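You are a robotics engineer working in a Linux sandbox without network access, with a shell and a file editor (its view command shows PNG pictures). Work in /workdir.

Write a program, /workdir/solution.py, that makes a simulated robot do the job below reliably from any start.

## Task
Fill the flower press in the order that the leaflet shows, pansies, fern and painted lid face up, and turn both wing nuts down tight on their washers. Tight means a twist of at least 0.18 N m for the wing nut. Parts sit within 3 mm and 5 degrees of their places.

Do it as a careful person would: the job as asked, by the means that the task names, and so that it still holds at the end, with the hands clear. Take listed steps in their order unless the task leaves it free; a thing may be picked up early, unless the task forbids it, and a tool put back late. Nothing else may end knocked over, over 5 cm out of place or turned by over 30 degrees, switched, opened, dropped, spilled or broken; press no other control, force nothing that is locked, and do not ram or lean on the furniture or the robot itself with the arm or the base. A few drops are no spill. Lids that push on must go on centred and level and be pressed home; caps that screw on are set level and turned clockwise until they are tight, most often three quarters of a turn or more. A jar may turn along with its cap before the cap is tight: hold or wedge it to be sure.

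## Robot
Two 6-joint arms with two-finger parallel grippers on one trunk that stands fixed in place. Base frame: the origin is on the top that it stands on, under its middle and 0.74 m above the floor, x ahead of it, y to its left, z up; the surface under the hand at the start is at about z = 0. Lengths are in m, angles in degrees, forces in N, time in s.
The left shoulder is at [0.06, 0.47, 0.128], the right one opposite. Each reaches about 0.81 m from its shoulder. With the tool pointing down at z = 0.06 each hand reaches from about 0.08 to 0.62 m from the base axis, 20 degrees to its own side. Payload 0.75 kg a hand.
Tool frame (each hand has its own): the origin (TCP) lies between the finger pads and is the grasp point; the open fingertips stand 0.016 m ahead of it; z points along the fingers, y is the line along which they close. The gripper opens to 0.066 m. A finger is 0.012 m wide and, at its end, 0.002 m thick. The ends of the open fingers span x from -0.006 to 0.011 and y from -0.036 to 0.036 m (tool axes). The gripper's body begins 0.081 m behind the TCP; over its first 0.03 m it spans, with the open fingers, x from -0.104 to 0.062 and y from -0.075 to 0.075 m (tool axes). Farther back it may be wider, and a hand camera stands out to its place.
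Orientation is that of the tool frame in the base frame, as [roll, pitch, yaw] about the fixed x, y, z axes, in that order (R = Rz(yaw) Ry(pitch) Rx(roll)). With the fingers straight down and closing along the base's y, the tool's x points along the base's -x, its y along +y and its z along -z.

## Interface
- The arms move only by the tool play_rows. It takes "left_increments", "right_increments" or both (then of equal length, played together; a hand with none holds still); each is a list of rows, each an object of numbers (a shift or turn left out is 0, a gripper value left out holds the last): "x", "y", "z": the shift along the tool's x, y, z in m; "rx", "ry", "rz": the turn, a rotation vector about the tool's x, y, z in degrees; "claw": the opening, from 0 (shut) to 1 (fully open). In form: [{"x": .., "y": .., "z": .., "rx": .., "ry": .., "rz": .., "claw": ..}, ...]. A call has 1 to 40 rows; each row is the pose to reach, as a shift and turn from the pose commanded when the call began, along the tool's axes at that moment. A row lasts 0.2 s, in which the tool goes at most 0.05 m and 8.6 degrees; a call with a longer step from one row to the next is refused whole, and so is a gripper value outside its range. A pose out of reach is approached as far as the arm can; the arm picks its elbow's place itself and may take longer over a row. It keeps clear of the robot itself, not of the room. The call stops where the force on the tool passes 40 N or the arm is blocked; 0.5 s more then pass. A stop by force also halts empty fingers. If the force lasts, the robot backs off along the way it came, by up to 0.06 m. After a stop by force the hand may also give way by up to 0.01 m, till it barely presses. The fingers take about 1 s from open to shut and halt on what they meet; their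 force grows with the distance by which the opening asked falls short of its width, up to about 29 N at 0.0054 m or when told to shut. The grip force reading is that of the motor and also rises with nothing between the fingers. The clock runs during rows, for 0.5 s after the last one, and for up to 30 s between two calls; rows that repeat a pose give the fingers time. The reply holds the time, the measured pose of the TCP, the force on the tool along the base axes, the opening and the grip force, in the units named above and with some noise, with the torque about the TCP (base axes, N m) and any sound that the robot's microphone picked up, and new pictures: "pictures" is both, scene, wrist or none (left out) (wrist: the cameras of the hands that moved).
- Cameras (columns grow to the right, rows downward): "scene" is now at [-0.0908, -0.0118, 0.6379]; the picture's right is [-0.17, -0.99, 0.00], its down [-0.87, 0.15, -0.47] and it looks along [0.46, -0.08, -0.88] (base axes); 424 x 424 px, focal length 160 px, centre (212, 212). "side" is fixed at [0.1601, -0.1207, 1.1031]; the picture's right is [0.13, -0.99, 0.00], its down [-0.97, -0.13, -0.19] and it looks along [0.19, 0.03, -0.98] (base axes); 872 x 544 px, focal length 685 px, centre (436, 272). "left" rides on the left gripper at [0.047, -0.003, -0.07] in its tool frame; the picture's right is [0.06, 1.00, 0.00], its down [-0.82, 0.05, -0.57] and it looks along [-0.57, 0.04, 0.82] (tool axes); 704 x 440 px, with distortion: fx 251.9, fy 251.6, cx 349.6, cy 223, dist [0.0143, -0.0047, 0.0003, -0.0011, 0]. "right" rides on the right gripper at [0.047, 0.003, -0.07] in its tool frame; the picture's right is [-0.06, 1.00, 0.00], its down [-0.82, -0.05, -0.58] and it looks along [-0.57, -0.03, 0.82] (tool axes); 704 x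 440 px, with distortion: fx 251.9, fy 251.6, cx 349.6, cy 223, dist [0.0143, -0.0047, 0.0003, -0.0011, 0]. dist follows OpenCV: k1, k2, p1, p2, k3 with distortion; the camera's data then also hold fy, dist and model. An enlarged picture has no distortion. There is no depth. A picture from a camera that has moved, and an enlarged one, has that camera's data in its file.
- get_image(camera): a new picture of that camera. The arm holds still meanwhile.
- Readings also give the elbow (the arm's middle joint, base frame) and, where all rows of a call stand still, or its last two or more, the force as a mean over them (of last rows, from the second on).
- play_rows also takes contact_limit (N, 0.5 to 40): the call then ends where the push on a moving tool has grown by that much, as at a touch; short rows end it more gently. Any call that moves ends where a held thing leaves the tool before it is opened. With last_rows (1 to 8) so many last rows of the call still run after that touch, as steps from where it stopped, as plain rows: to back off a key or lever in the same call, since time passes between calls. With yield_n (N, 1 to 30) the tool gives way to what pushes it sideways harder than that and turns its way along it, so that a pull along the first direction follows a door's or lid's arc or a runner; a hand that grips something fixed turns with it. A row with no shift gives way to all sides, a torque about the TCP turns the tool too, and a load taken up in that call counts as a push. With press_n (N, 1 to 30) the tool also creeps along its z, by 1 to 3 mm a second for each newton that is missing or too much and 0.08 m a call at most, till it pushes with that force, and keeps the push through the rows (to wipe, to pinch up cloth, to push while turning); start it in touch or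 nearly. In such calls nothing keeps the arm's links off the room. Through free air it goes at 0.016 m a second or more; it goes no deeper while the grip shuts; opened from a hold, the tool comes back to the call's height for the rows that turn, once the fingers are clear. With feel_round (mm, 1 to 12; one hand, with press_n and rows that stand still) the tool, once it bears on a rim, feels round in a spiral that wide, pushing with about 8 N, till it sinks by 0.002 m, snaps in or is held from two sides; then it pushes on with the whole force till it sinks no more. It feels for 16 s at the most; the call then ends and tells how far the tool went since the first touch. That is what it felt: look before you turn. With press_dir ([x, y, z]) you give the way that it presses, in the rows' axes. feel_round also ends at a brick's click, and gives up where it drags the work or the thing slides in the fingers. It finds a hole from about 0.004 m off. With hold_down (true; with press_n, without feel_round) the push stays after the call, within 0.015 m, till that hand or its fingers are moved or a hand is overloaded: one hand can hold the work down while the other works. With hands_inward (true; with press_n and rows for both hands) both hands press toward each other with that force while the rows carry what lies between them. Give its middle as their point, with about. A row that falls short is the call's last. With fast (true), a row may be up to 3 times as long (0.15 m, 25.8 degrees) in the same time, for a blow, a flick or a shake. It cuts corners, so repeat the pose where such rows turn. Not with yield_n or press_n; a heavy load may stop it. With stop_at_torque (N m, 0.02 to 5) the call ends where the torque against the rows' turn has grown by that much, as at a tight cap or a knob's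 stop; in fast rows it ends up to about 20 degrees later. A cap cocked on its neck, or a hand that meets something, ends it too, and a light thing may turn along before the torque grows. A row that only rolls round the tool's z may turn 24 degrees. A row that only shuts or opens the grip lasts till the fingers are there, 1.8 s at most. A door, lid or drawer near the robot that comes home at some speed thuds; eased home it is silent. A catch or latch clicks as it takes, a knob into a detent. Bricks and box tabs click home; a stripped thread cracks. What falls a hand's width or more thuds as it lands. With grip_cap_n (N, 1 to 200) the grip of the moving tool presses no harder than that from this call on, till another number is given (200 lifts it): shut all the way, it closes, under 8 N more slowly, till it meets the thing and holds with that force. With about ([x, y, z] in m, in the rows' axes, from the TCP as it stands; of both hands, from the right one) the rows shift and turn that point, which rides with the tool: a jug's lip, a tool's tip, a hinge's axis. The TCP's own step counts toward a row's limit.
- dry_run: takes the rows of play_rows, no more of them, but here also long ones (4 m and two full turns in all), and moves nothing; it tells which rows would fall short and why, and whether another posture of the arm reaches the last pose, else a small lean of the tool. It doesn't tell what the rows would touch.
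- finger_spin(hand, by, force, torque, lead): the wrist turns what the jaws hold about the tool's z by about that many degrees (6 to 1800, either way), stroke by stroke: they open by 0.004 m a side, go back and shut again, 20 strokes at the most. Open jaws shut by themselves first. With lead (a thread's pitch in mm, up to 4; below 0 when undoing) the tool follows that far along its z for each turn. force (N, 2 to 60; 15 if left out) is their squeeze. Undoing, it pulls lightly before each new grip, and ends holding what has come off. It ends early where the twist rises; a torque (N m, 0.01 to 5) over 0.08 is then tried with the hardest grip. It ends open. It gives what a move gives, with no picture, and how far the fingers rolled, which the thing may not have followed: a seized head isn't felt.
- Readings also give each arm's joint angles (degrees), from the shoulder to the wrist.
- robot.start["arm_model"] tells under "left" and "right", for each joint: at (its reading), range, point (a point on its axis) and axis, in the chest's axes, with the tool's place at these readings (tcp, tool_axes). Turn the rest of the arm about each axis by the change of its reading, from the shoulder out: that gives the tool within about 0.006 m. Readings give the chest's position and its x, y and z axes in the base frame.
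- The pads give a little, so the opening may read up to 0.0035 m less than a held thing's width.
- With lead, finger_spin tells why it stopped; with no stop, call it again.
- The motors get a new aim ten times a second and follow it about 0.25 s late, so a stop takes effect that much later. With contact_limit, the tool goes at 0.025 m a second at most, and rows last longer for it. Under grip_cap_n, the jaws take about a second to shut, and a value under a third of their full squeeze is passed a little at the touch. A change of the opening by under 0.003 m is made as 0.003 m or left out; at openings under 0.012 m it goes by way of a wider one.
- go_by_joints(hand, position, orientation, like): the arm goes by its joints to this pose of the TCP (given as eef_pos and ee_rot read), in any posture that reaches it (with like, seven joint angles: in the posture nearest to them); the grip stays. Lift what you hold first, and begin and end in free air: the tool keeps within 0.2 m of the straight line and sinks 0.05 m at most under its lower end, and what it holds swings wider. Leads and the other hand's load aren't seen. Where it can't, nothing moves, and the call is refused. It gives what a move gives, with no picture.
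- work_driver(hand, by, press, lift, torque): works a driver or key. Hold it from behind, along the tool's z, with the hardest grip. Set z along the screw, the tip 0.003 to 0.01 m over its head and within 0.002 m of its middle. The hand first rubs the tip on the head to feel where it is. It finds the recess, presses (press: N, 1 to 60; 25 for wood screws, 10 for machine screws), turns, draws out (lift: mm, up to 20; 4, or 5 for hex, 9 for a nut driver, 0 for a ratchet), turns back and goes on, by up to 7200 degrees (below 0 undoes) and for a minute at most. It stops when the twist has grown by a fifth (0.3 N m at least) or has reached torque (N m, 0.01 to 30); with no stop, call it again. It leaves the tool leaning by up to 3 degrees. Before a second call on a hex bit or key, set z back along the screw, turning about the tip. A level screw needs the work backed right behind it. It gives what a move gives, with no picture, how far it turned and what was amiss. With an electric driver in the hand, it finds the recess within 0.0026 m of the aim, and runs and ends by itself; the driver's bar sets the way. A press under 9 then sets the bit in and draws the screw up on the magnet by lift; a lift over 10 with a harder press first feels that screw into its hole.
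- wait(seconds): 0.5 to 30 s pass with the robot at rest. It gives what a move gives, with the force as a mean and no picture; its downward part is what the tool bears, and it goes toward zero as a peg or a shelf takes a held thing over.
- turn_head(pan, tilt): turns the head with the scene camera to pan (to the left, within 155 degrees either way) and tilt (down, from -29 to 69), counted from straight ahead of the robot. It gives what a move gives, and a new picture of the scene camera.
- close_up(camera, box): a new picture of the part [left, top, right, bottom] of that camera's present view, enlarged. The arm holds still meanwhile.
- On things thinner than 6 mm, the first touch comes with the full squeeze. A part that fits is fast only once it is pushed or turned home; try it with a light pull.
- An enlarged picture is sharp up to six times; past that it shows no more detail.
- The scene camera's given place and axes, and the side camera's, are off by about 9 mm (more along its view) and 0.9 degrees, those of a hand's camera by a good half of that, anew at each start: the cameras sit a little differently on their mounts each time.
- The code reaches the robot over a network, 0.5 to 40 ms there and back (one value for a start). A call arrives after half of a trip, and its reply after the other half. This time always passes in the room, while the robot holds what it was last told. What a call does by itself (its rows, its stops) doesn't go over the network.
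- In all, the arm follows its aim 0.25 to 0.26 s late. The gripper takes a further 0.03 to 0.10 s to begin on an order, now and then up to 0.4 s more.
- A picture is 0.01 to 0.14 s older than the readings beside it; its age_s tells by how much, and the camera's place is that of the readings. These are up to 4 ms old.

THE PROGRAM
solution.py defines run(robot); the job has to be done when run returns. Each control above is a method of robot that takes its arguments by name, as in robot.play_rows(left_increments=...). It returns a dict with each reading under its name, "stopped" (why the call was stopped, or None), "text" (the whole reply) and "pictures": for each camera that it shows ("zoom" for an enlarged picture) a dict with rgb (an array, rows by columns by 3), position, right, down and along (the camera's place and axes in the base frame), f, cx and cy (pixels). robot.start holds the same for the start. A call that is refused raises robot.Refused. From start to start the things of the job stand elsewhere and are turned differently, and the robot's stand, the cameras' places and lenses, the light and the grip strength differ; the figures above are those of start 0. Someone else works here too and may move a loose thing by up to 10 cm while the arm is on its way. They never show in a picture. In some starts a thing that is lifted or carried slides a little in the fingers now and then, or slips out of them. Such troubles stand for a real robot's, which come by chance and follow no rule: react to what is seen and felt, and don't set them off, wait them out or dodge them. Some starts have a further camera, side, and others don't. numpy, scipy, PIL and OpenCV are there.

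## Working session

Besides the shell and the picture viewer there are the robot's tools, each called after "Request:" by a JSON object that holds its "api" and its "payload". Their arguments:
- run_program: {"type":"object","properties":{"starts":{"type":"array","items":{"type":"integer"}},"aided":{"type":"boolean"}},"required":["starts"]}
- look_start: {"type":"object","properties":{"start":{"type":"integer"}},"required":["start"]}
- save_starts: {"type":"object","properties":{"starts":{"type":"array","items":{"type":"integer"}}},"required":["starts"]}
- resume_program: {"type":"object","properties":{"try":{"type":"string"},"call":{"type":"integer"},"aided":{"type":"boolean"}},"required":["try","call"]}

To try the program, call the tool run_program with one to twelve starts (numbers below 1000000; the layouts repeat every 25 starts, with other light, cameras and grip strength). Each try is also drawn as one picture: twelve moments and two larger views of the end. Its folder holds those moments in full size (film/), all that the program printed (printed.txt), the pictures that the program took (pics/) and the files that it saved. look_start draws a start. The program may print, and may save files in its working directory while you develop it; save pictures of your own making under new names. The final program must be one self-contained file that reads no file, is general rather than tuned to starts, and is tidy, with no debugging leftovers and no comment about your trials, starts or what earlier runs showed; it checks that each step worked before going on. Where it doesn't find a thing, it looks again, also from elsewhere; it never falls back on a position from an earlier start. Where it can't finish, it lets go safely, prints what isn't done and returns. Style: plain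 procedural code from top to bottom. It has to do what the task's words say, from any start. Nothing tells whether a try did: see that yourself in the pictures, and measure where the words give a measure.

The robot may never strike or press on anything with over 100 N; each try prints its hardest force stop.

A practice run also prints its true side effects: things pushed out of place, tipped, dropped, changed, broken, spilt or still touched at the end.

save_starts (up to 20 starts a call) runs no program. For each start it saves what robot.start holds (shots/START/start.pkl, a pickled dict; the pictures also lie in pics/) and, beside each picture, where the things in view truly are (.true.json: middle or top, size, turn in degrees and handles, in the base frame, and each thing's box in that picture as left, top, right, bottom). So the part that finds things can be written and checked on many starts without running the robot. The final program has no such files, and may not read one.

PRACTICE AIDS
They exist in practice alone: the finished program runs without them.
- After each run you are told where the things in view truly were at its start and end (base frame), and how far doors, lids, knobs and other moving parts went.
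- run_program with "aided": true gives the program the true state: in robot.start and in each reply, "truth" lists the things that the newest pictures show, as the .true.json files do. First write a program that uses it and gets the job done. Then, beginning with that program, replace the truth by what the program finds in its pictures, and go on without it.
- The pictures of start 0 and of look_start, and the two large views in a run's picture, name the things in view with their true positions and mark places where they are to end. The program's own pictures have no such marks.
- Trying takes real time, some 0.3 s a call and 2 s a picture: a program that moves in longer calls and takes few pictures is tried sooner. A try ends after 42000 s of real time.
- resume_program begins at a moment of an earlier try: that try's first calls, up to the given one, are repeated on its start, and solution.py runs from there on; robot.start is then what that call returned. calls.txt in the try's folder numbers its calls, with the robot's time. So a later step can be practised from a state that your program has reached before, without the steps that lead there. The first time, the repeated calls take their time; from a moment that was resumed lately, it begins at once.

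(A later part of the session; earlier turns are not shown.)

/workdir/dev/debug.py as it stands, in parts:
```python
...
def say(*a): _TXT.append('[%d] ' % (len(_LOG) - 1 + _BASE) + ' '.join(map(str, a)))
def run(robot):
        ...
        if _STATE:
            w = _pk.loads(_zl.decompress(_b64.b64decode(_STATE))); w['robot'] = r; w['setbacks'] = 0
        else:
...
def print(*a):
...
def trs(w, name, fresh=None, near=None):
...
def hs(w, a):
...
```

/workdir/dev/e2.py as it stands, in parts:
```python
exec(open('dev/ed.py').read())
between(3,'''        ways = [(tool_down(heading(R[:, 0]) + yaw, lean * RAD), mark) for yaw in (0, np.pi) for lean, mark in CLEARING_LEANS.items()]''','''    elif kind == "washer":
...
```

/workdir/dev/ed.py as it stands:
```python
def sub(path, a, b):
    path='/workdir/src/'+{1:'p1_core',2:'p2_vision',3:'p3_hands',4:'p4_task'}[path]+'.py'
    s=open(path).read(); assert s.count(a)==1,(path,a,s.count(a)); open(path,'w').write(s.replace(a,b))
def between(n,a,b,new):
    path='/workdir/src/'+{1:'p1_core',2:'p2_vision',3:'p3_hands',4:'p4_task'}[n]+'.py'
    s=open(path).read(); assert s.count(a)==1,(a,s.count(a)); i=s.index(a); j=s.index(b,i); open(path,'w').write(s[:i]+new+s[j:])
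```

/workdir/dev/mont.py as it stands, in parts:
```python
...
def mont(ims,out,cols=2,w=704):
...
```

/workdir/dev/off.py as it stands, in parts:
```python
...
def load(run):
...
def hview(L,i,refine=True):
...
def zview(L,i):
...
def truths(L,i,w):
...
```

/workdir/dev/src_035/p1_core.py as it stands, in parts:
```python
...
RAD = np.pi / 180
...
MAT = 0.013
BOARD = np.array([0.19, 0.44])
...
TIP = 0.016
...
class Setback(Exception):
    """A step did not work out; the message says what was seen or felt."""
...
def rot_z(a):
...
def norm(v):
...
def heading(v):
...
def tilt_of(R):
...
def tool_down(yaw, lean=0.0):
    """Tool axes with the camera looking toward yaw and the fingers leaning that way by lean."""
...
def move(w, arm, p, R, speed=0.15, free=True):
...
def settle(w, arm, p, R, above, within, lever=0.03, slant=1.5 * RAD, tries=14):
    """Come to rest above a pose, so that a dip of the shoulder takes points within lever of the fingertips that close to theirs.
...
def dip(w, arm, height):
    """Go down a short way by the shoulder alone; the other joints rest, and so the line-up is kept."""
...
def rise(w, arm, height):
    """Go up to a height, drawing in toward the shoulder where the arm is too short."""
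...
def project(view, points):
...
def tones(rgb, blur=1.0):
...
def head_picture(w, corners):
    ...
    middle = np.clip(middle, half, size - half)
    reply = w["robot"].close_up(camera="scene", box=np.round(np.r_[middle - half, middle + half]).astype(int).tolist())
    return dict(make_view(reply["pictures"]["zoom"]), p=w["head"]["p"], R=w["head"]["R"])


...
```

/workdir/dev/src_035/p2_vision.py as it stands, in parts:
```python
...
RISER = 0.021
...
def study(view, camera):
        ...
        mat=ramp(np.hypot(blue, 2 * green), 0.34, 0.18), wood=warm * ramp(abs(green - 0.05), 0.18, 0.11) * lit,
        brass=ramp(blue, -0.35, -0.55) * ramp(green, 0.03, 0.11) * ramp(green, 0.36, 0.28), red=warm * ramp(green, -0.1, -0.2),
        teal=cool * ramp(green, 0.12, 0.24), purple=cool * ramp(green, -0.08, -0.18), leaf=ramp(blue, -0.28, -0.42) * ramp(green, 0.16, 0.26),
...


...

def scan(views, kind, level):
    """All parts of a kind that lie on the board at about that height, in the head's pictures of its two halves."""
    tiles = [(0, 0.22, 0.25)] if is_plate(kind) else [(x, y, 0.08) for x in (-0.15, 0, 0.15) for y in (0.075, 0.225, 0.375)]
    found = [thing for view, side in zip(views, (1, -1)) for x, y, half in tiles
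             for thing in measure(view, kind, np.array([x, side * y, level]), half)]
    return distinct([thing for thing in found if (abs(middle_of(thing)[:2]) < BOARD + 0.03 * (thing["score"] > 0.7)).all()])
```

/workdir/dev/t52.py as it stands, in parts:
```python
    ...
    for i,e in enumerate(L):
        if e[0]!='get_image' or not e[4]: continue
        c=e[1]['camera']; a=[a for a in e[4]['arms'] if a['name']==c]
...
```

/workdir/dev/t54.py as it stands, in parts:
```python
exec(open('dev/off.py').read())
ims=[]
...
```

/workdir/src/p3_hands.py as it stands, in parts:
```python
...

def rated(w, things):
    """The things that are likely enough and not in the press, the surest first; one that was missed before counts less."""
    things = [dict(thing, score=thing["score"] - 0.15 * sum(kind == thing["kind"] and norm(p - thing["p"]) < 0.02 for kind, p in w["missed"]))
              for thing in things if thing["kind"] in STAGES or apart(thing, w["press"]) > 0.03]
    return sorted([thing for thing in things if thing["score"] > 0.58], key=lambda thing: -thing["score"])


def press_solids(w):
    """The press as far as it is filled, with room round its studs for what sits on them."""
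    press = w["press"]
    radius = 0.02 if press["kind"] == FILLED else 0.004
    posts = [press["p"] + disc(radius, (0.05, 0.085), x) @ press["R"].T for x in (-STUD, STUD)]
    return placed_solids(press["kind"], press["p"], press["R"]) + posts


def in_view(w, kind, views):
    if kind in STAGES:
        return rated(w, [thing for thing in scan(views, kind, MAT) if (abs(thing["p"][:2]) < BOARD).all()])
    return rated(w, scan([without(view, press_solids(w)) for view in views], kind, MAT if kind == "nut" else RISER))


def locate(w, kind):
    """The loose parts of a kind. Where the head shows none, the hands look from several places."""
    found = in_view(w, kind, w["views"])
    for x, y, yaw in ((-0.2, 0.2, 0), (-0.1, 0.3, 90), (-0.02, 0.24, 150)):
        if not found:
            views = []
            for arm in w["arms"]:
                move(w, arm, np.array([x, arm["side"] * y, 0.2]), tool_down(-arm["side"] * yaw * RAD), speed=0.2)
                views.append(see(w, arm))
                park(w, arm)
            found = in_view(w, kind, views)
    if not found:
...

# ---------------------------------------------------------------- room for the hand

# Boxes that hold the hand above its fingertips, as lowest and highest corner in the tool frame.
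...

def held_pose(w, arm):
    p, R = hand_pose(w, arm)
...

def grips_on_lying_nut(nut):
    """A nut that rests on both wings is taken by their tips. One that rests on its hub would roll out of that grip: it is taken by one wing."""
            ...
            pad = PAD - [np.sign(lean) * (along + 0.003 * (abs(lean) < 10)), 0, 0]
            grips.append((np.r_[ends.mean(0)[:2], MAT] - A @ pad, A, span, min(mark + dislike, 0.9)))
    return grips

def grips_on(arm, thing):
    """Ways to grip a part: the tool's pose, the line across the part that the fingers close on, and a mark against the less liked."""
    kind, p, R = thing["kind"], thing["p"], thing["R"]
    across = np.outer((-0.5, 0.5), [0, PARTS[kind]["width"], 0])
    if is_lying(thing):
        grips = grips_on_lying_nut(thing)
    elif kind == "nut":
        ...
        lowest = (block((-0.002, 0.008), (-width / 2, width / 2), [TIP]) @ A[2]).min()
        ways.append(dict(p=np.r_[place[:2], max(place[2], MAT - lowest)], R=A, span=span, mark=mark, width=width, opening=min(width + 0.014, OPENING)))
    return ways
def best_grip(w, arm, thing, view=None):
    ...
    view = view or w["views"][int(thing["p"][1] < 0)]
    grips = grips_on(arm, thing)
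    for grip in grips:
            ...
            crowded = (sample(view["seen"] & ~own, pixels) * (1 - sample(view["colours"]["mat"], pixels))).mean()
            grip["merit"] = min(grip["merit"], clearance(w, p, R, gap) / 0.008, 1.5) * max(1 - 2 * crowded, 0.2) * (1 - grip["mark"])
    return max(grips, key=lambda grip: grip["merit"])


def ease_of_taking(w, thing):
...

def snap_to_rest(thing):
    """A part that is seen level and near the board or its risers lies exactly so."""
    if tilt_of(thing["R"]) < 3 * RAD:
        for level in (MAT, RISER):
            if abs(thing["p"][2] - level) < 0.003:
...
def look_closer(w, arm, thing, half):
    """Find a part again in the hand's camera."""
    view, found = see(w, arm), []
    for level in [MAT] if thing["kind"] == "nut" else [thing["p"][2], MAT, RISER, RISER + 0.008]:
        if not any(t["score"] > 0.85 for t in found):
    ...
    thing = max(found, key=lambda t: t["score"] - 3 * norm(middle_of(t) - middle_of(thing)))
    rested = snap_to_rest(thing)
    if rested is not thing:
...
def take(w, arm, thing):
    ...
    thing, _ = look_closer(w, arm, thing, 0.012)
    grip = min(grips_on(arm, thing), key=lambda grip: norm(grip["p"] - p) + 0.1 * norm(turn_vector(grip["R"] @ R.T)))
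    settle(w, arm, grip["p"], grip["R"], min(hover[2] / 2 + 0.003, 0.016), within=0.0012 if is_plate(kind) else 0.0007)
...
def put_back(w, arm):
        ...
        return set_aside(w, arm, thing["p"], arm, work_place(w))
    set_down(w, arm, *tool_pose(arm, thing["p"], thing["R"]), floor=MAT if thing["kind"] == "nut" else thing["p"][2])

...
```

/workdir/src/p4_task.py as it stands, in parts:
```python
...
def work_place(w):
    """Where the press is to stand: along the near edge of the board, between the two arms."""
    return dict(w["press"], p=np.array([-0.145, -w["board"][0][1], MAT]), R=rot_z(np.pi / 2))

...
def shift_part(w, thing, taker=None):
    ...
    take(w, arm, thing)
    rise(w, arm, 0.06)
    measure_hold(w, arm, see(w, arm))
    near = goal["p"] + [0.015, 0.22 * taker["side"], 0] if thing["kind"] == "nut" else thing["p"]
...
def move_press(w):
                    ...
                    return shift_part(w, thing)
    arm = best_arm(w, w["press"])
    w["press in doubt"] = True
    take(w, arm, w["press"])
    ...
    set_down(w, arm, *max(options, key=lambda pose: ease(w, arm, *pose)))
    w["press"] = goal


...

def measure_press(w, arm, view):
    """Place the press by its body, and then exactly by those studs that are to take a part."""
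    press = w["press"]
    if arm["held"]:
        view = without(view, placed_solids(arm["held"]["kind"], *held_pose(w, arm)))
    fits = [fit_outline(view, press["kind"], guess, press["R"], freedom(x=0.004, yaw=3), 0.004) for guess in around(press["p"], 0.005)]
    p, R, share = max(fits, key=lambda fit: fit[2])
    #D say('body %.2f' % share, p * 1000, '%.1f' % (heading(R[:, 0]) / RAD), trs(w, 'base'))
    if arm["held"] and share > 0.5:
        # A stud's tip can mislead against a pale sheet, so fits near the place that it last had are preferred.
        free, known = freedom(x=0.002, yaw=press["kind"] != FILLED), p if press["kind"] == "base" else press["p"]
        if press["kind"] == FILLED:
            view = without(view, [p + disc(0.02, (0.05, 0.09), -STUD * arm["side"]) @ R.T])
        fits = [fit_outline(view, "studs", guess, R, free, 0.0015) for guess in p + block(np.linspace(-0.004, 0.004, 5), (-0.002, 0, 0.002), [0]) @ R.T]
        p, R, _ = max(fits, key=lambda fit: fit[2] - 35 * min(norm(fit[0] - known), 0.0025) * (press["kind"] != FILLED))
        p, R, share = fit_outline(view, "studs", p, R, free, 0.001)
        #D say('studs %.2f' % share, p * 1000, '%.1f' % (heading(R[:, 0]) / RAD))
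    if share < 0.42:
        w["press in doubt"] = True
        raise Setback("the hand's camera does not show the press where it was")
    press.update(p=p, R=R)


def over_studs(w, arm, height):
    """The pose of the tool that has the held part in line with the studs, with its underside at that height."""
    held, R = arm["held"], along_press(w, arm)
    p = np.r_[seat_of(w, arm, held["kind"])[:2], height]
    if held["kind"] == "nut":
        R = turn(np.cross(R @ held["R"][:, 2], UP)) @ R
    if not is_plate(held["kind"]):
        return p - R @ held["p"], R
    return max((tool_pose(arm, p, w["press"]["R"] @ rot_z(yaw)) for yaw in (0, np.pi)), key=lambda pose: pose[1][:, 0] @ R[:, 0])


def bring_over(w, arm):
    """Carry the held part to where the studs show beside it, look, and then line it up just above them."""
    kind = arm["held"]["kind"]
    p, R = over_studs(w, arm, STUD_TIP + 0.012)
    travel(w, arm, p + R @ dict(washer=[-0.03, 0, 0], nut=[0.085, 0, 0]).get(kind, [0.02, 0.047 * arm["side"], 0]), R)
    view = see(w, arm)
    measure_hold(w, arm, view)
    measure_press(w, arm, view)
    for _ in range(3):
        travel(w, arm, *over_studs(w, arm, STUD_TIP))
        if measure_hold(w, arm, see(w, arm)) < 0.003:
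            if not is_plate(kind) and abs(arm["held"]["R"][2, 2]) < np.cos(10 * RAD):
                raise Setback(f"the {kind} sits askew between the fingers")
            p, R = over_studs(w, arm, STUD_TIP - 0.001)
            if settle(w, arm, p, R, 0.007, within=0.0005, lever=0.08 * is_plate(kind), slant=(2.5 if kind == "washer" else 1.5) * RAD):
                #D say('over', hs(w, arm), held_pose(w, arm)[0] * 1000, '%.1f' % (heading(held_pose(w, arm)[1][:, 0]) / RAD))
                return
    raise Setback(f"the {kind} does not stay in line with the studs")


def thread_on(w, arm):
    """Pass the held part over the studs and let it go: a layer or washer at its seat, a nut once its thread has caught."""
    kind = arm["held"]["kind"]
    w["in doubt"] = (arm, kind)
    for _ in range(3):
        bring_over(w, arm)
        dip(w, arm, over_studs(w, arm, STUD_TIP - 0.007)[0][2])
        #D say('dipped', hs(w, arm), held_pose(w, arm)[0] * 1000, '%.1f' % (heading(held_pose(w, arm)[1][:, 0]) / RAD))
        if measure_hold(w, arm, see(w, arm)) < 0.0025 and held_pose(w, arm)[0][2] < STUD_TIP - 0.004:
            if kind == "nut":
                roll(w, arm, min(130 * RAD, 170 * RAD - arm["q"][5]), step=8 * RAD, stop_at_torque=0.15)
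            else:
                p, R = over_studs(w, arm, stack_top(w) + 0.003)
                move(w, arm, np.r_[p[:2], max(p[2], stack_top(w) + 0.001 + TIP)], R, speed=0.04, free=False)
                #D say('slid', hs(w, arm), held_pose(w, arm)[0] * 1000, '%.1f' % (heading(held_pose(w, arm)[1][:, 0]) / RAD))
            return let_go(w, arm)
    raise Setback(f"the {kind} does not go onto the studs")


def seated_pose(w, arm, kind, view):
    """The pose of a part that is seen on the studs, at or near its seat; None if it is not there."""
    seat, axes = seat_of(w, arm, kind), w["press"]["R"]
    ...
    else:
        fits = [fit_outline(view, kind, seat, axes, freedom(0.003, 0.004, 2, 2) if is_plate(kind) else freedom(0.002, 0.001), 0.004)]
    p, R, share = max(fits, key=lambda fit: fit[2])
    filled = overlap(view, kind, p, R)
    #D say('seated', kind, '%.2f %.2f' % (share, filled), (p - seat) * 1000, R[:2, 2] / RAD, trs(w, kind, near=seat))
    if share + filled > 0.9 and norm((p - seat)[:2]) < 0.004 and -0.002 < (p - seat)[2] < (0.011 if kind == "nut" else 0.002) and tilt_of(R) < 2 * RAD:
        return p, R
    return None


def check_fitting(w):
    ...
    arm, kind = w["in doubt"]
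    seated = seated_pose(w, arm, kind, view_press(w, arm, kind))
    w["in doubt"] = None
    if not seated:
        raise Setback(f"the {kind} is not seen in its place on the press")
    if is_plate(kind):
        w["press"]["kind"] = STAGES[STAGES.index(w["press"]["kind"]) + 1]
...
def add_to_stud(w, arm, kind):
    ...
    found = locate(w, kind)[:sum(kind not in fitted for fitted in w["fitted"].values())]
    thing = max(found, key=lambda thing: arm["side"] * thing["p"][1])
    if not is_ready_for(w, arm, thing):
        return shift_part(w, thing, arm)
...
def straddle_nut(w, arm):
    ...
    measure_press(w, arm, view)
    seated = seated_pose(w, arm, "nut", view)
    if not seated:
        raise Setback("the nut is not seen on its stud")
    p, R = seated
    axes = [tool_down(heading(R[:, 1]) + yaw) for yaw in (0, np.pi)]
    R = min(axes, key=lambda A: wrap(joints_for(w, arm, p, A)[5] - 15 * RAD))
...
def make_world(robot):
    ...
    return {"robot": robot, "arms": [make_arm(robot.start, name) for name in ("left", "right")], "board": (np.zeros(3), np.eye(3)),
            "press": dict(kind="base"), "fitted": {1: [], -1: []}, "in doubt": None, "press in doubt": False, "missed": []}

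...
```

View /workdir/pics/a1.png

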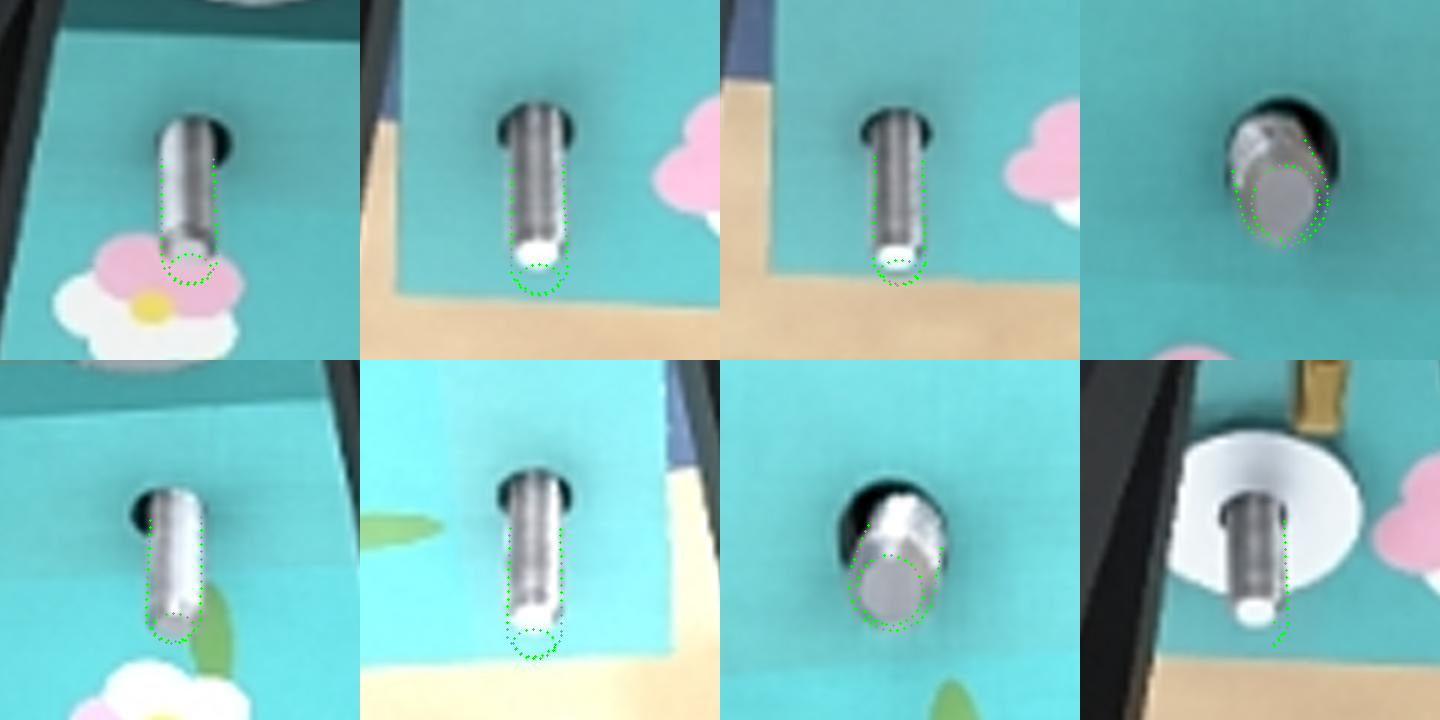

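```bash
cd /workdir && cat > dev/e3.py <<'E'
exec(open('dev/ed.py').read())
between(4,'def measure_press(','def over_studs(','''def measure_press(w, arm, view):
    """Place the press by its body and, where a layer is to go on, exactly by its two studs."""
    press = w["press"]
    fits = [fit_outline(view, press["kind"], guess, press["R"], freedom(x=0.004, yaw=3), 0.004) for guess in around(press["p"], 0.005)]
    p, R, share = max(fits, key=lambda fit: fit[2])
    #D say('body %.2f' % share, p * 1000, '%.1f' % (heading(R[:, 0]) / RAD), trs(w, 'base'))
    if press["kind"] != FILLED and share > 0.5:
        # A stud's tip can mislead against a pale sheet, so fits near the place that it last had are preferred.
        free, known = freedom(x=0.002, yaw=1), p if press["kind"] == "base" else press["p"]
        fits = [fit_outline(view, "studs", guess, R, free, 0.0015) for guess in p + block(np.linspace(-0.004, 0.004, 5), (-0.002, 0, 0.002), [0]) @ R.T]
        p, R, _ = max(fits, key=lambda fit: fit[2] - 35 * min(norm(fit[0] - known), 0.0025))
        p, R, share = fit_outline(view, "studs", p, R, free, 0.001)
        #D say('studs %.2f' % share, p * 1000, '%.1f' % (heading(R[:, 0]) / RAD))
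    if share < 0.42:
        w["press in doubt"] = True
        raise Setback("the hand's camera does not show the press where it was")
    press.update(p=p, R=R)


def measure_bare_stud(w, arm):
    """Place the arm's stud closely enough for a washer: by its sides, as they show from two directions."""
    press = w["press"]
    for R in (press["R"] @ tool_down(np.pi / 2), along_press(w, arm)):
        stud = on_press(w, STUD * arm["side"], MAT)
        travel(w, arm, stud + R @ [0.07, 0, 0], R)
        other = on_press(w, -STUD * arm["side"], MAT) + disc(0.02, (0.05, 0.09))
        view = without(see(w, arm), placed_solids("washer", *held_pose(w, arm)) + [other])
        across = rot_z(heading(stud - view["p"]))[:, 1]
        fits = [fit_outline(view, "studs", press["p"] + shift * across, press["R"], freedom(x=0.002), 0.0015) for shift in np.linspace(-0.003, 0.003, 5)]
        p, _, share = max(fits, key=lambda fit: fit[2])
        if share < 0.42:
            raise Setback("the hand's camera does not show the stud")
        press["p"] = press["p"] + across * (across @ (p - press["p"]))
        #D say('studs %.2f' % share, press['p'] * 1000, '%.1f' % (heading(press['R'][:, 0]) / RAD))


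''')
between(4,'def bring_over(','def seated_pose(','''def bring_over(w, arm):
    """Carry the held part to where the studs show beside it, look, and then line it up just above them."""
    kind = arm["held"]["kind"]
    p, R = over_studs(w, arm, STUD_TIP + 0.012)
    travel(w, arm, p + R @ ([0.02, 0.047 * arm["side"], 0] if is_plate(kind) else [-0.03, 0, 0]), R)
    view = see(w, arm)
    measure_hold(w, arm, view)
    view = without(view, placed_solids(kind, *held_pose(w, arm)))
    measure_press(w, arm, view)
    if kind == "washer":
        measure_bare_stud(w, arm)
    if kind == "nut":
        w["press"]["p"][:2] += (seated_pose(w, arm, "washer", view)[0] - seat_of(w, arm, "washer"))[:2]
    for _ in range(3):
        travel(w, arm, *over_studs(w, arm, STUD_TIP))
        if measure_hold(w, arm, see(w, arm)) < 0.003:
            if abs(arm["held"]["R"][2, 2]) < np.cos((10 if kind == "washer" else 25) * RAD):
                raise Setback(f"the {kind} sits askew between the fingers")
            p, R = over_studs(w, arm, STUD_TIP - 0.001)
            if settle(w, arm, p, R, 0.007, within=0.0005, lever=0.08 * is_plate(kind), slant=(1.5 if is_plate(kind) else 2.5) * RAD):
                #D say('over', hs(w, arm), held_pose(w, arm)[0] * 1000, '%.1f' % (heading(held_pose(w, arm)[1][:, 0]) / RAD))
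                return
    raise Setback(f"the {kind} does not stay in line with the studs")


def goes_on(w, arm, depth):
    """Dip the held part that far below the tips of the studs. Gives whether it went along without shifting in the fingers."""
    dip(w, arm, over_studs(w, arm, STUD_TIP - depth)[0][2])
    #D say('dipped', hs(w, arm), held_pose(w, arm)[0] * 1000, '%.1f' % (heading(held_pose(w, arm)[1][:, 0]) / RAD))
    return measure_hold(w, arm, see(w, arm)) < 0.0025 and held_pose(w, arm)[0][2] < STUD_TIP - depth + 0.003


def thread_on(w, arm):
    """Pass the held part over the studs and let it go: a layer or washer at its seat, a nut where it meets the thread."""
    kind = arm["held"]["kind"]
    w["in doubt"] = (arm, kind)
    for _ in range(3):
        bring_over(w, arm)
        if (kind != "nut" or goes_on(w, arm, 0.0025)) and goes_on(w, arm, 0.007):
            if kind != "nut":
                p, R = over_studs(w, arm, stack_top(w) + 0.003)
                move(w, arm, np.r_[p[:2], max(p[2], stack_top(w) + 0.001 + TIP)], R, speed=0.04, free=False)
                #D say('slid', hs(w, arm), held_pose(w, arm)[0] * 1000, '%.1f' % (heading(held_pose(w, arm)[1][:, 0]) / RAD))
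            return let_go(w, arm)
    raise Setback(f"the {kind} does not go onto the studs")


''')
sub(4,'''    """The pose of a part that is seen on the studs, at or near its seat; None if it is not there."""''','''    """The pose of a part that should be on the studs, at or near its seat."""''')
sub(4,'''        return p, R
    return None
''','''        return p, R
    raise Setback(f"the {kind} is not seen in its place on the press")
''')
sub(4,'''    seated = seated_pose(w, arm, kind, view_press(w, arm, kind))
    w["in doubt"] = None
    if not seated:
        raise Setback(f"the {kind} is not seen in its place on the press")
''','''    view = view_press(w, arm, kind)
    w["in doubt"] = None
    seated_pose(w, arm, kind, view)
''')
sub(4,'''    seated = seated_pose(w, arm, "nut", view)
    if not seated:
        raise Setback("the nut is not seen on its stud")
    p, R = seated
''','''    p, R = seated_pose(w, arm, "nut", view)
''')
E
python3 dev/e3.py && grep -n "def check_fitting" -A14 src/p4_task.py
```

```text
214:def check_fitting(w):
215-    """Look whether the part that was last brought to the press sits on it, and count it if it does."""
216-    arm, kind = w["in doubt"]
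217-    view = view_press(w, arm, kind)
218-    w["in doubt"] = None
219-    seated_pose(w, arm, kind, view)
220-    if is_plate(kind):
221-        w["press"]["kind"] = STAGES[STAGES.index(w["press"]["kind"]) + 1]
222-    else:
223-        w["fitted"][arm["side"]].append(kind)
224-
225-
226-def add_layer(w):
227-    found = locate(w, LEAFLET[STAGES.index(w["press"]["kind"])])
228-    thing = max(found, key=lambda thing: thing["score"] + 0.5 * min(ease_of_taking(w, thing), 0.6))
```

```bash
cd /workdir && cat > dev/t55.py <<'E'
exec(open('dev/off.py').read())
ims=[]
def crop(v,P,h=45):
    u=project(v,P).astype(int); out=[]
    for im in (v['rgb'][...,::-1],(v['colours']['brass']*255).astype(np.uint8)[...,None].repeat(3,2)):
        out.append(cv2.resize(cv2.copyMakeBorder(im,h,h,h,h,0)[max(u[1],0):u[1]+2*h,max(u[0],0):u[0]+2*h],(300,300),interpolation=cv2.INTER_CUBIC))
    return out
for run,P in (('035_start15',np.array([-0.208,0.2196,0.006])),('035_start16',np.array([-0.1385,0.0969,0.076]))):
    L=load(run); idx=[i for i,e in enumerate(L) if e[0]=='close_up'][-2:]
    v=zview(L,idx[0]); ims+=crop(v,P); print(run,idx,v['rgb'].shape,project(v,P))
    b,g,l=tones(v['rgb'],0.7); u=project(v,P).astype(int); m=[np.median(t[shrink(mat_pixels(v['rgb']),2)]) for t in (b,g,l)]
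    for t,mm in zip((b,g,l),m): print(((t-mm)[u[1],u[0]-24:u[0]+25:3]*100).round().astype(int))
    for i in ([665,694-1] if '15' in run else [820]):
        while L[i][0]!='get_image': i-=1
        w,arm,v=hview(L,i); ims+=crop(v,P,60)
mont(ims,'pics/a1.png',4,300)
E
python3 dev/t55.py
```

```text
035_start15 [729, 730] (424, 424, 3) [225.2 335.4]
[ -92  -92  -91  -90 -101  -89  -88 -136  -86 -101 -112  -88  -84  -85  -81  -81  -82]
[ 7  8  7  6 15 24 24 28 21 21 25 24 20  9  8  7  7]
[ 13  13  11   9   6  49  49 -30  49  28   9  49  42  11  23  29  34]
035_start16 [1072, 1073] (424, 424, 3) [314.2 244.8]
[  22   23   22   16  -16  -21    5    6  -89 -105 -119  -75  -36  -42  -44  -43  -42]
[35 35 34 31 12  9 25 29 15 17 23 24  6  1  1  1  1]
[ 29  28  28  24  28  21 -14 -38  20  30 -12 -28  43  59  33  64  61]
```

View /workdir/pics/a1.png

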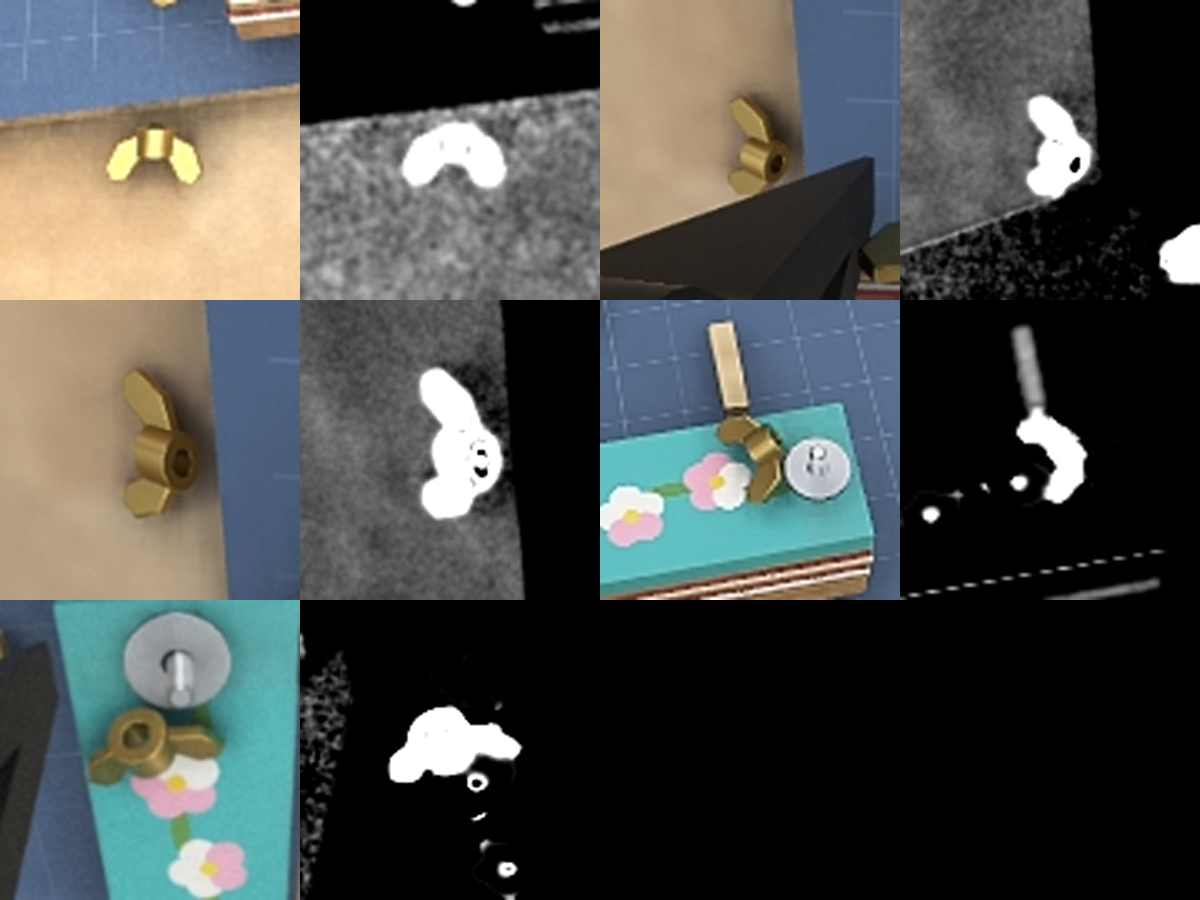

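```bash
cd /workdir && cat > dev/t56.py <<'E'
exec(open('dev/off.py').read())
for run in sorted(os.path.basename(f) for f in glob.glob('runs/03[15]_start*')):
    L=load(run); out={}
    for i,e in enumerate(L):
        if not e[4] or not e[2]['pictures'] or 'tb' not in e[4]: continue
        c=list(e[2]['pictures'])[0]
        if len(out.get(c,[]))>=3: continue
        if c=='zoom' and 'survey' in e[3]: v=zview(L,i); w=e[4]; cam={}; study(v,cam)
        elif c in('left','right') and 'look_closer' in e[3]:
            w,cam,v=hview(L,i,False)
        else: continue
        b,g,l=(t-m for t,m in zip(tones(v['rgb'],0.7),cam['mat']))
        nuts=[t for t in truths(L,i,w) if 'wing nut' in t[0]]
        m=silhouette(v,[t[1]+disc(0.02,(-0.008,0.008)) for t in nuts])&(b<-0.55)&v['seen']; m=shrink(m,1)
        tab=shrink(v['table'],3)&v['seen']
        if m.sum()>60 and tab.sum()>500: out.setdefault(c,[]).append((*np.percentile(g[m],[10,50,90]),*np.percentile(g[tab],[50,95])))
    print(run,*[f"{c} nut %.2f %.2f %.2f table %.2f %.2f |"%tuple(np.median(o,0)) for c,o in sorted(out.items())])
E
python3 dev/t56.py
```

```text
031_start10 left nut 0.15 0.19 0.22 table 0.06 0.08 | right nut 0.15 0.20 0.22 table 0.07 0.08 | zoom nut 0.13 0.17 0.22 table 0.07 0.08 |
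031_start11 left nut 0.14 0.19 0.21 table 0.06 0.07 | right nut 0.13 0.19 0.20 table 0.06 0.07 | zoom nut 0.13 0.17 0.22 table 0.07 0.08 |
031_start12 left nut 0.15 0.20 0.22 table 0.06 0.07 | right nut 0.14 0.19 0.21 table 0.06 0.07 | zoom nut 0.12 0.16 0.21 table 0.07 0.08 |
031_start14 left nut 0.14 0.18 0.22 table 0.07 0.08 | right nut 0.15 0.20 0.22 table 0.07 0.08 | zoom nut 0.13 0.16 0.21 table 0.07 0.09 |
031_start7 left nut 0.15 0.19 0.21 table 0.06 0.08 | right nut 0.16 0.19 0.21 table 0.06 0.07 | zoom nut 0.14 0.17 0.22 table 0.07 0.08 |
031_start8 left nut 0.12 0.18 0.20 table 0.06 0.07 | right nut 0.15 0.19 0.21 table 0.06 0.07 | zoom nut 0.13 0.16 0.20 table 0.06 0.08 |
035_start13 left nut 0.12 0.16 0.20 table 0.06 0.08 | right nut 0.15 0.20 0.22 table 0.07 0.08 | zoom nut 0.13 0.17 0.21 table 0.07 0.08 |
035_start15 left nut 0.15 0.19 0.21 table 0.06 0.08 | right nut 0.15 0.19 0.21 table 0.06 0.07 | zoom nut 0.13 0.17 0.21 table 0.07 0.08 |
035_start16 left nut 0.15 0.19 0.21 table 0.05 0.07 | right nut 0.14 0.19 0.20 table 0.05 0.06 | zoom nut 0.13 0.16 0.20 table 0.06 0.07 |
035_start17 left nut 0.15 0.20 0.22 table 0.07 0.08 | right nut 0.15 0.20 0.22 table 0.07 0.08 | zoom nut 0.13 0.17 0.22 table 0.07 0.08 |
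035_start18 left nut 0.14 0.17 0.23 table 0.06 0.09 | right nut 0.15 0.20 0.21 table 0.06 0.07 | zoom nut 0.13 0.17 0.21 table 0.07 0.08 |
035_start19 left nut 0.15 0.20 0.21 table 0.06 0.07 | right nut 0.14 0.18 0.21 table 0.06 0.07 | zoom nut 0.13 0.17 0.22 table 0.06 0.08 |
```

```bash
cd /workdir && cat > dev/e4.py <<'E'
exec(open('dev/ed.py').read())
sub(2,'ramp(green, 0.03, 0.11) * ramp(green, 0.36, 0.28)','ramp(green, 0.07, 0.12) * ramp(green, 0.36, 0.28)')
between(2,'def scan(','    found = [thing for view, side','''def scan(views, kind, level):
    """All parts of a kind that lie at about that height on the board or by its near edge, in pictures of its two halves."""
    tiles = [(0, 0.22, 0.25)] if is_plate(kind) else [(x, y, 0.08) for x in (-0.3, -0.15, 0, 0.15) for y in (0.075, 0.225, 0.375)]
''')
sub(2,'''    return distinct([thing for thing in found if (abs(middle_of(thing)[:2]) < BOARD + 0.03 * (thing["score"] > 0.7)).all()])''',
'''    return distinct([thing for thing in found if (abs(middle_of(thing)[:2]) < BOARD).all()
                     or thing["score"] > 0.7 and (abs(middle_of(thing)[:2] + [0.05, 0]) < BOARD + [0.08, 0.03]).all()])''')
between(3,'def rated(','def locate(','''def rated(w, things):
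    """The things that are likely enough, the surest first; one that was missed before counts less."""
    things = [dict(thing, score=thing["score"] - 0.15 * sum(kind == thing["kind"] and norm(p - thing["p"]) < 0.02 for kind, p in w["missed"]))
              for thing in things]
    return sorted([thing for thing in things if thing["score"] > 0.58], key=lambda thing: -thing["score"])


def stud_solids(w):
    """The studs, each with what sits on it."""
    sizes = [(0.02, 0.092) if "nut" in fitted else (0.012, 0.072) if "washer" in fitted else (0.004, 0.06) for fitted in w["fitted"].values()]
    return [on_press(w, STUD * side, 0) + solid for side, (radius, top) in zip(w["fitted"], sizes)
            for solid in (disc(0.004, (stack_top(w), STUD_TIP)), disc(radius, (stack_top(w), max(top, stack_top(w)))))]


def in_view(w, kind, views):
    """The loose parts of a kind that these views show, or the press itself."""
    if kind in STAGES:
        return rated(w, [thing for thing in scan(views, kind, MAT) if (abs(thing["p"][:2]) < BOARD).all()])
    press, views = w["press"], [without(view, stud_solids(w)) for view in views]
    beside = scan([without(view, placed_solids(press["kind"], press["p"], press["R"])) for view in views], kind, MAT if kind == "nut" else RISER)
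    return rated(w, [thing for thing in beside if apart(thing, press) > 0.03] + on_the_lid(w, kind, views))


def on_the_lid(w, kind, views):
    """Washers or nuts that have fallen onto the filled press."""
    if is_plate(kind) or w["press"]["kind"] != FILLED:
        return []
    found = [thing for view, side in zip(views, (1, -1)) for thing in measure(view, kind, on_press(w, 0.04 * side, stack_top(w)), 0.055)]
    return distinct([thing for thing in found if thing["score"] > 0.65 and floor_of(w, thing) > MAT])


''')
sub(3,'''# ---------------------------------------------------------------- room for the hand
''','''def floor_at(w, points):
    """The height of what lies under these points: the press, the board or the table."""
    over_press = (abs((points - w["press"]["p"]) @ w["press"]["R"])[..., :2] < (0.095, 0.027)).all(-1)
    return np.where(over_press, stack_top(w), MAT * (abs(points[..., :2]) < BOARD).all(-1))


def floor_of(w, thing):
    return MAT if is_plate(thing["kind"]) else float(floor_at(w, middle_of(thing)))


# ---------------------------------------------------------------- room for the hand
''')
sub(3,'def grips_on_lying_nut(nut):','def grips_on_lying_nut(nut, floor):')
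sub(3,'np.r_[ends.mean(0)[:2], MAT] - A @ pad','np.r_[ends.mean(0)[:2], floor] - A @ pad')
sub(3,'def grips_on(arm, thing):','def grips_on(w, arm, thing):')
sub(3,'''    kind, p, R = thing["kind"], thing["p"], thing["R"]
    across = np.outer''','''    kind, p, R, floor = thing["kind"], thing["p"], thing["R"], floor_of(w, thing)
    across = np.outer''')
sub(3,'grips = grips_on_lying_nut(thing)','grips = grips_on_lying_nut(thing, floor)')
sub(3,'max(place[2], MAT - lowest)','max(place[2], floor - lowest)')
sub(3,'grips = grips_on(arm, thing)','grips = grips_on(w, arm, thing)')
sub(3,'min(grips_on(arm, thing), key','min(grips_on(w, arm, thing), key')
sub(3,'''            grip["merit"] = min(grip["merit"], clearance(w, p, R, gap) / 0.008, 1.5) * max(1 - 2 * crowded, 0.2) * (1 - grip["mark"])
''','''            grip["merit"] = min(grip["merit"], clearance(w, p, R, gap) / 0.008, 1.5) * max(1 - 2 * crowded, 0.2) * (1 - grip["mark"])
            if not is_plate(thing["kind"]) and is_blocked(w, feet, floor_of(w, thing)):
                grip["merit"] = -1
''')
sub(3,'''def held_pose(w, arm):''','''def is_blocked(w, feet, floor):
    """Whether fingertips at these points would meet a step or a stud before they reach that floor."""
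    return floor_at(w, feet).max() > floor or min(norm((feet - on_press(w, x, 0))[:, :2]).min() for x in (-STUD, STUD)) < 0.006


def held_pose(w, arm):''')
sub(3,'''def snap_to_rest(thing):
    """A part that is seen level and near the board or its risers lies exactly so."""
    if tilt_of(thing["R"]) < 3 * RAD:
        for level in (MAT, RISER):''','''def snap_to_rest(thing, floor):
    """A part that is seen level and near its floor or the board's risers lies exactly so."""
    if tilt_of(thing["R"]) < 3 * RAD:
        for level in (floor, RISER):''')
sub(3,'''    view, found = see(w, arm), []
    for level in [MAT] if thing["kind"] == "nut" else [thing["p"][2], MAT, RISER, RISER + 0.008]:''','''    view, found, floor = see(w, arm), [], floor_of(w, thing)
    if thing["kind"] not in STAGES:
        view = without(view, stud_solids(w))
    for level in [floor] if thing["kind"] == "nut" or floor != MAT else [thing["p"][2], MAT, RISER, RISER + 0.008]:''')
sub(3,'rested = snap_to_rest(thing)','rested = snap_to_rest(thing, floor)')
sub(3,'floor=MAT if thing["kind"] == "nut" else thing["p"][2])','floor=floor_of(w, thing) if thing["kind"] == "nut" else thing["p"][2])')
sub(4,'''    """Where the press is to stand: along the near edge of the board, between the two arms."""
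    return dict(w["press"], p=np.array([-0.145, -w["board"][0][1], MAT]), R=rot_z(np.pi / 2))''','''    """Where the press is to stand: along the near edge of the board, between the two arms unless it has to make way."""
    return dict(w["press"], p=np.array([-0.145, w["making way"] - w["board"][0][1], MAT]), R=rot_z(np.pi / 2))''')
sub(4,'''    rise(w, arm, 0.06)
''','''    rise(w, arm, floor_of(w, thing) + 0.047)
''')
sub(4,'''    arm = best_arm(w, w["press"])
''','''    arm = w["arms"][int(w["making way"] < 0)] if w["making way"] else best_arm(w, w["press"])
''')
sub(4,'''    w["press"] = goal
''','''    w["press"], w["making way"] = goal, 0


def is_hemmed_in(w, thing):
    """Whether a part lies too close to the press to be gripped. The press is then to make way, and comes back after it."""
    if ease_of_taking(w, thing) > 0.02 or apart(thing, w["press"]) > 0.07 or floor_of(w, thing) > MAT:
        return False
    offset = middle_of(thing)[1] - work_place(w)["p"][1]
    w["making way"] = -np.sign(offset) * max(0.17 - abs(offset), 0.065)
    return True
''')
sub(4,'''    thing = max(found, key=lambda thing: arm["side"] * thing["p"][1])
    if not is_ready_for''','''    thing = max(found, key=lambda thing: arm["side"] * thing["p"][1] + (floor_of(w, thing) > MAT))
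    if is_hemmed_in(w, thing):
        return
    if not is_ready_for''')
sub(4,'''"press in doubt": False, "missed": []}''','''"press in doubt": False, "missed": [], "making way": 0}''')
sub(4,'''    w["in doubt"] = None
    seated_pose(w, arm, kind, view)''','''    w["in doubt"] = None
    if not is_plate(kind):
        measure_press(w, arm, view)
    seated_pose(w, arm, kind, view)''')
sub(4,'''    else:
        fits = [fit_outline(view, kind, seat, axes, freedom(0.003, 0.004, 2, 2) if is_plate(kind) else freedom(0.002, 0.001), 0.004)]
''','''    else:
        free = freedom(0.003, 0.004, 2, 2) if is_plate(kind) else freedom(0.002, 0.001)
        fits = [fit_outline(view, kind, guess, axes, free, 0.004) for guess in around(seat, 0.003)]
''')
sub(4,'norm((p - seat)[:2]) < 0.004 and','norm((p - seat)[:2]) < 0.006 and')
E
python3 dev/e4.py && sed -i "s/w = _pk.loads(_zl.decompress(_b64.b64decode(_STATE))); w\['robot'\] = r;/w = _pk.loads(_zl.decompress(_b64.b64decode(_STATE))); w.setdefault('making way', 0); w['robot'] = r;/" dev/debug.py && cat > dev/t57.py <<'E'
"""small parts found in logged surveys vs truth"""
exec(open('dev/off.py').read())
for run in sys.argv[1:]:
    L=load(run); idx=[i for i,e in enumerate(L) if e[0]=='close_up' and 'survey' in e[3]]
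    pairs=[(a,b) for a,b in zip(idx,idx[1:]) if b==a+1 and 'p' in L[a][4]['press']]
    fill=[p for p in pairs if L[p[0]][4]['press']['kind']==FILLED]
    for a,b in pairs[:1]+fill[:7]:
        w=copy.deepcopy(L[a][4]); w['missed']=[]; views=[zview(L,a),zview(L,b)]; T=truths(L,a,w)+truths(L,b,w); out=[]; t0=time.time()
        for kind,name in (('washer','washer'),('nut','wing nut')):
            for t in in_view(w,kind,views):
                d=min([norm((x[1]-middle_of(t))[:2]) for x in T if name in x[0]] or [1])
                out.append('%s%.2f%s%s'%(kind[0],t['score'],'' if d<0.008 else ' FALSE%s'%(middle_of(t)*1000),'' if floor_of(w,t)==MAT else ' floor %.0f'%(floor_of(w,t)*1000)))
        print(run,a,[len(f) for f in w['fitted'].values()],out,'%.0fs'%(time.time()-t0))
E
(python3 dev/t57.py 035_start15 035_start13 035_start18 > /tmp/a.txt 2>&1 &) ; python3 dev/t57.py 035_start16 035_start17 031_start8; sleep 20; cat /tmp/a.txt
```

```text
035_start16 74 [0, 0] ['w0.88', 'w0.86', 'w0.85 FALSE[ -18.2 -336.9   22.1]', 'w0.84 FALSE[  81.1 -329.3   22.7]', 'w0.84 FALSE[  14.6 -329.1   22.8]', 'w0.83 FALSE[  47.8 -336.5   22.6]', 'n0.85', 'n0.71'] 3s
035_start16 554 [0, 0] ['w0.88', 'w0.86', 'w0.75 FALSE[-152.4  141.7   71.1] floor 70', 'w0.73 FALSE[-152.9  207.1   71.1] floor 70', 'w0.73 FALSE[-145.3  174.2   70.8] floor 70', 'n0.72', 'n0.72'] 2s
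035_start16 592 [1, 0] ['w0.86', 'w0.75 FALSE[-152.3  141.6   70.9] floor 70', 'w0.72 FALSE[-145.3  174.2   70.7] floor 70', 'w0.72 FALSE[-152.7  207.4   70.9] floor 70', 'n0.72', 'n0.71'] 1s
035_start16 630 [1, 1] ['w0.75 FALSE[-152.3  141.7   71. ] floor 70', 'w0.72 FALSE[-145.3  174.2   70.7] floor 70', 'w0.70 FALSE[-152.4  207.6   70.4] floor 70', 'n0.72', 'n0.71'] 2s
035_start16 671 [2, 1] ['w0.76 FALSE[-153.9  208.6   71.2] floor 70', 'w0.75 FALSE[-153.2  142.5   71. ] floor 70', 'w0.74 FALSE[-146.5  175.2   71.2] floor 70', 'n0.72'] 1s
035_start16 784 [3, 1] ['w0.81 FALSE[-152.7  209.6   71.2] floor 70', 'w0.74 FALSE[-152.6  143.5   70.3] floor 70', 'w0.73 FALSE[-145.7  176.1   71.2] floor 70', 'n0.72'] 1s
035_start16 816 [3, 1] ['w0.75 FALSE[-152.5  143.4   70.3] floor 70', 'w0.72 FALSE[-145.3  176.2   70.6] floor 70', 'w0.70 FALSE[-152.8  209.6   71.5] floor 70'] 1s
035_start16 827 [3, 1] ['w0.74 FALSE[-152.8  143.4   70.8] floor 70', 'w0.72 FALSE[-145.   176.2   70.1] floor 70', 'w0.70 FALSE[-152.8  209.6   71.5] floor 70'] 1s
035_start17 72 [0, 0] ['w0.89 FALSE[ -17.5 -337.8   21.9]', 'w0.89 FALSE[  82.5 -330.3   22.2]', 'w0.88 FALSE[  48.7 -337.3   22.4]', 'w0.87 FALSE[  15.3 -329.9   22.5]', 'w0.83', 'w0.82', 'n0.87', 'n0.73'] 3s
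035_start17 465 [0, 0] ['w0.84', 'w0.82 FALSE[-142.2  129.4   70.1] floor 70', 'w0.81', 'w0.81 FALSE[-149.9   96.7   71.1] floor 70', 'w0.79 FALSE[-149.9  162.3   70.6] floor 70', 'w0.79 FALSE[-142.2   64.1   70.6] floor 70', 'n0.70'] 2s
035_start17 500 [1, 0] ['w0.85', 'w0.81 FALSE[-142.    64.4   70. ] floor 70', 'w0.81 FALSE[-142.4  129.6   70.6] floor 70', 'w0.80 FALSE[-149.8   96.8   70.9] floor 70', 'w0.74 FALSE[-149.7  162.5   70.5] floor 70', 'n0.71'] 2s
035_start17 538 [1, 1] ['w0.82 FALSE[-149.6   96.5   70.5] floor 70', 'w0.81 FALSE[-142.4  129.    70.8] floor 70', 'w0.80 FALSE[-142.6   63.9   70.7] floor 70', 'w0.78 FALSE[-149.3  162.    70.7] floor 70', 'n0.74'] 2s
035_start17 576 [2, 1] ['w0.82 FALSE[-150.   165.2   71.2] floor 70', 'w0.82 FALSE[-150.    98.9   70.3] floor 70', 'w0.80 FALSE[-143.   131.7   70.7] floor 70', 'w0.79 FALSE[-142.9   66.5   70.6] floor 70'] 2s
035_start17 680 [3, 1] ['w0.82 FALSE[-139.8  132.7   70.1] floor 70', 'w0.82 FALSE[-147.7   99.8   70.8] floor 70', 'w0.81 FALSE[-140.9   67.5   70.7] floor 70', 'w0.79 FALSE[-146.9  166.1   71.2] floor 70'] 2s
035_start17 731 [3, 2] ['w0.82 FALSE[-145.5   99.3   70.8] floor 70', 'w0.79 FALSE[-138.1  132.    70.6] floor 70', 'w0.78 FALSE[-138.1   67.    70.3] floor 70', 'w0.76 FALSE[-145.7  165.5   71.2] floor 70'] 1s
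035_start17 829 [3, 3] ['w0.82 FALSE[-147.2   99.4   71.6] floor 70', 'w0.80 FALSE[-138.8  131.9   70.6] floor 70', 'w0.79 FALSE[-140.2   66.9   70.6] floor 70', 'w0.71 FALSE[-145.1  165.4   70.6] floor 70'] 1s
031_start8 76 [0, 0] ['w0.85', 'w0.85 FALSE[ -17.2 -336.    22.2]', 'w0.84 FALSE[  82.8 -328.7   22. ]', 'w0.83 FALSE[  14.8 -328.1   23.3]', 'w0.83 FALSE[  48.9 -336.1   22.4]', 'w0.80', 'n0.72', 'n0.66'] 3s
031_start8 528 [0, 0] ['w0.85', 'w0.83 FALSE[-142.6   29.9   70.6] floor 70', 'w0.82 FALSE[-149.5   -2.8   70.5] floor 70', 'w0.82 FALSE[-150.    62.8   70. ] floor 70', 'w0.80', 'w0.78 FALSE[-142.3  -35.3   70.7] floor 70', 'n0.67'] 2s
031_start8 567 [1, 0] ['w0.85', 'w0.83 FALSE[-142.6   29.8   70.6] floor 70', 'w0.83 FALSE[-149.9   -2.9   71. ] floor 70', 'w0.81 FALSE[-150.1   62.6   70.6] floor 70', 'w0.78 FALSE[-142.4  -35.3   70.7] floor 70', 'n0.67'] 2s
031_start8 604 [1, 1] ['w0.82 FALSE[-149.3   -3.1   70.5] floor 70', 'w0.82 FALSE[-142.3   29.6   70.8] floor 70', 'w0.81 FALSE[-149.5   62.5   70.6] floor 70', 'w0.78 FALSE[-141.7  -35.5   69.9] floor 70', 'n0.69'] 2s
031_start8 648 [1, 1] ['w0.83 FALSE[-142.2   29.7   70.6] floor 70', 'w0.82 FALSE[-149.6   -3.2   70.9] floor 70', 'w0.80 FALSE[-149.7   62.5   70.8] floor 70', 'w0.79 FALSE[-142.4  -35.4   71. ] floor 70', 'n0.66'] 2s
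031_start8 690 [2, 1] ['w0.83 FALSE[-149.3   -3.    71. ] floor 70', 'w0.82 FALSE[-141.8   29.8   70.6] floor 70', 'w0.79 FALSE[-141.8  -35.3   70.8] floor 70', 'w0.76 FALSE[-149.2   63.1   71. ] floor 70'] 1s
031_start8 862 [3, 1] ['w0.83 FALSE[-145.8   -3.3   71. ] floor 70', 'w0.82 FALSE[-138.1   29.    71.1] floor 70', 'w0.81 FALSE[-143.8   63.1   70.3] floor 70', 'w0.79 FALSE[-139.2  -35.9   70.4] floor 70'] 1s
031_start8 904 [3, 2] ['w0.82 FALSE[-137.7   29.3   70.5] floor 70', 'w0.82 FALSE[-146.1   -3.2   71.3] floor 70', 'w0.79 FALSE[-143.8   63.2   70.2] floor 70', 'w0.75 FALSE[-139.4  -35.8   70.3] floor 70'] 1s
```

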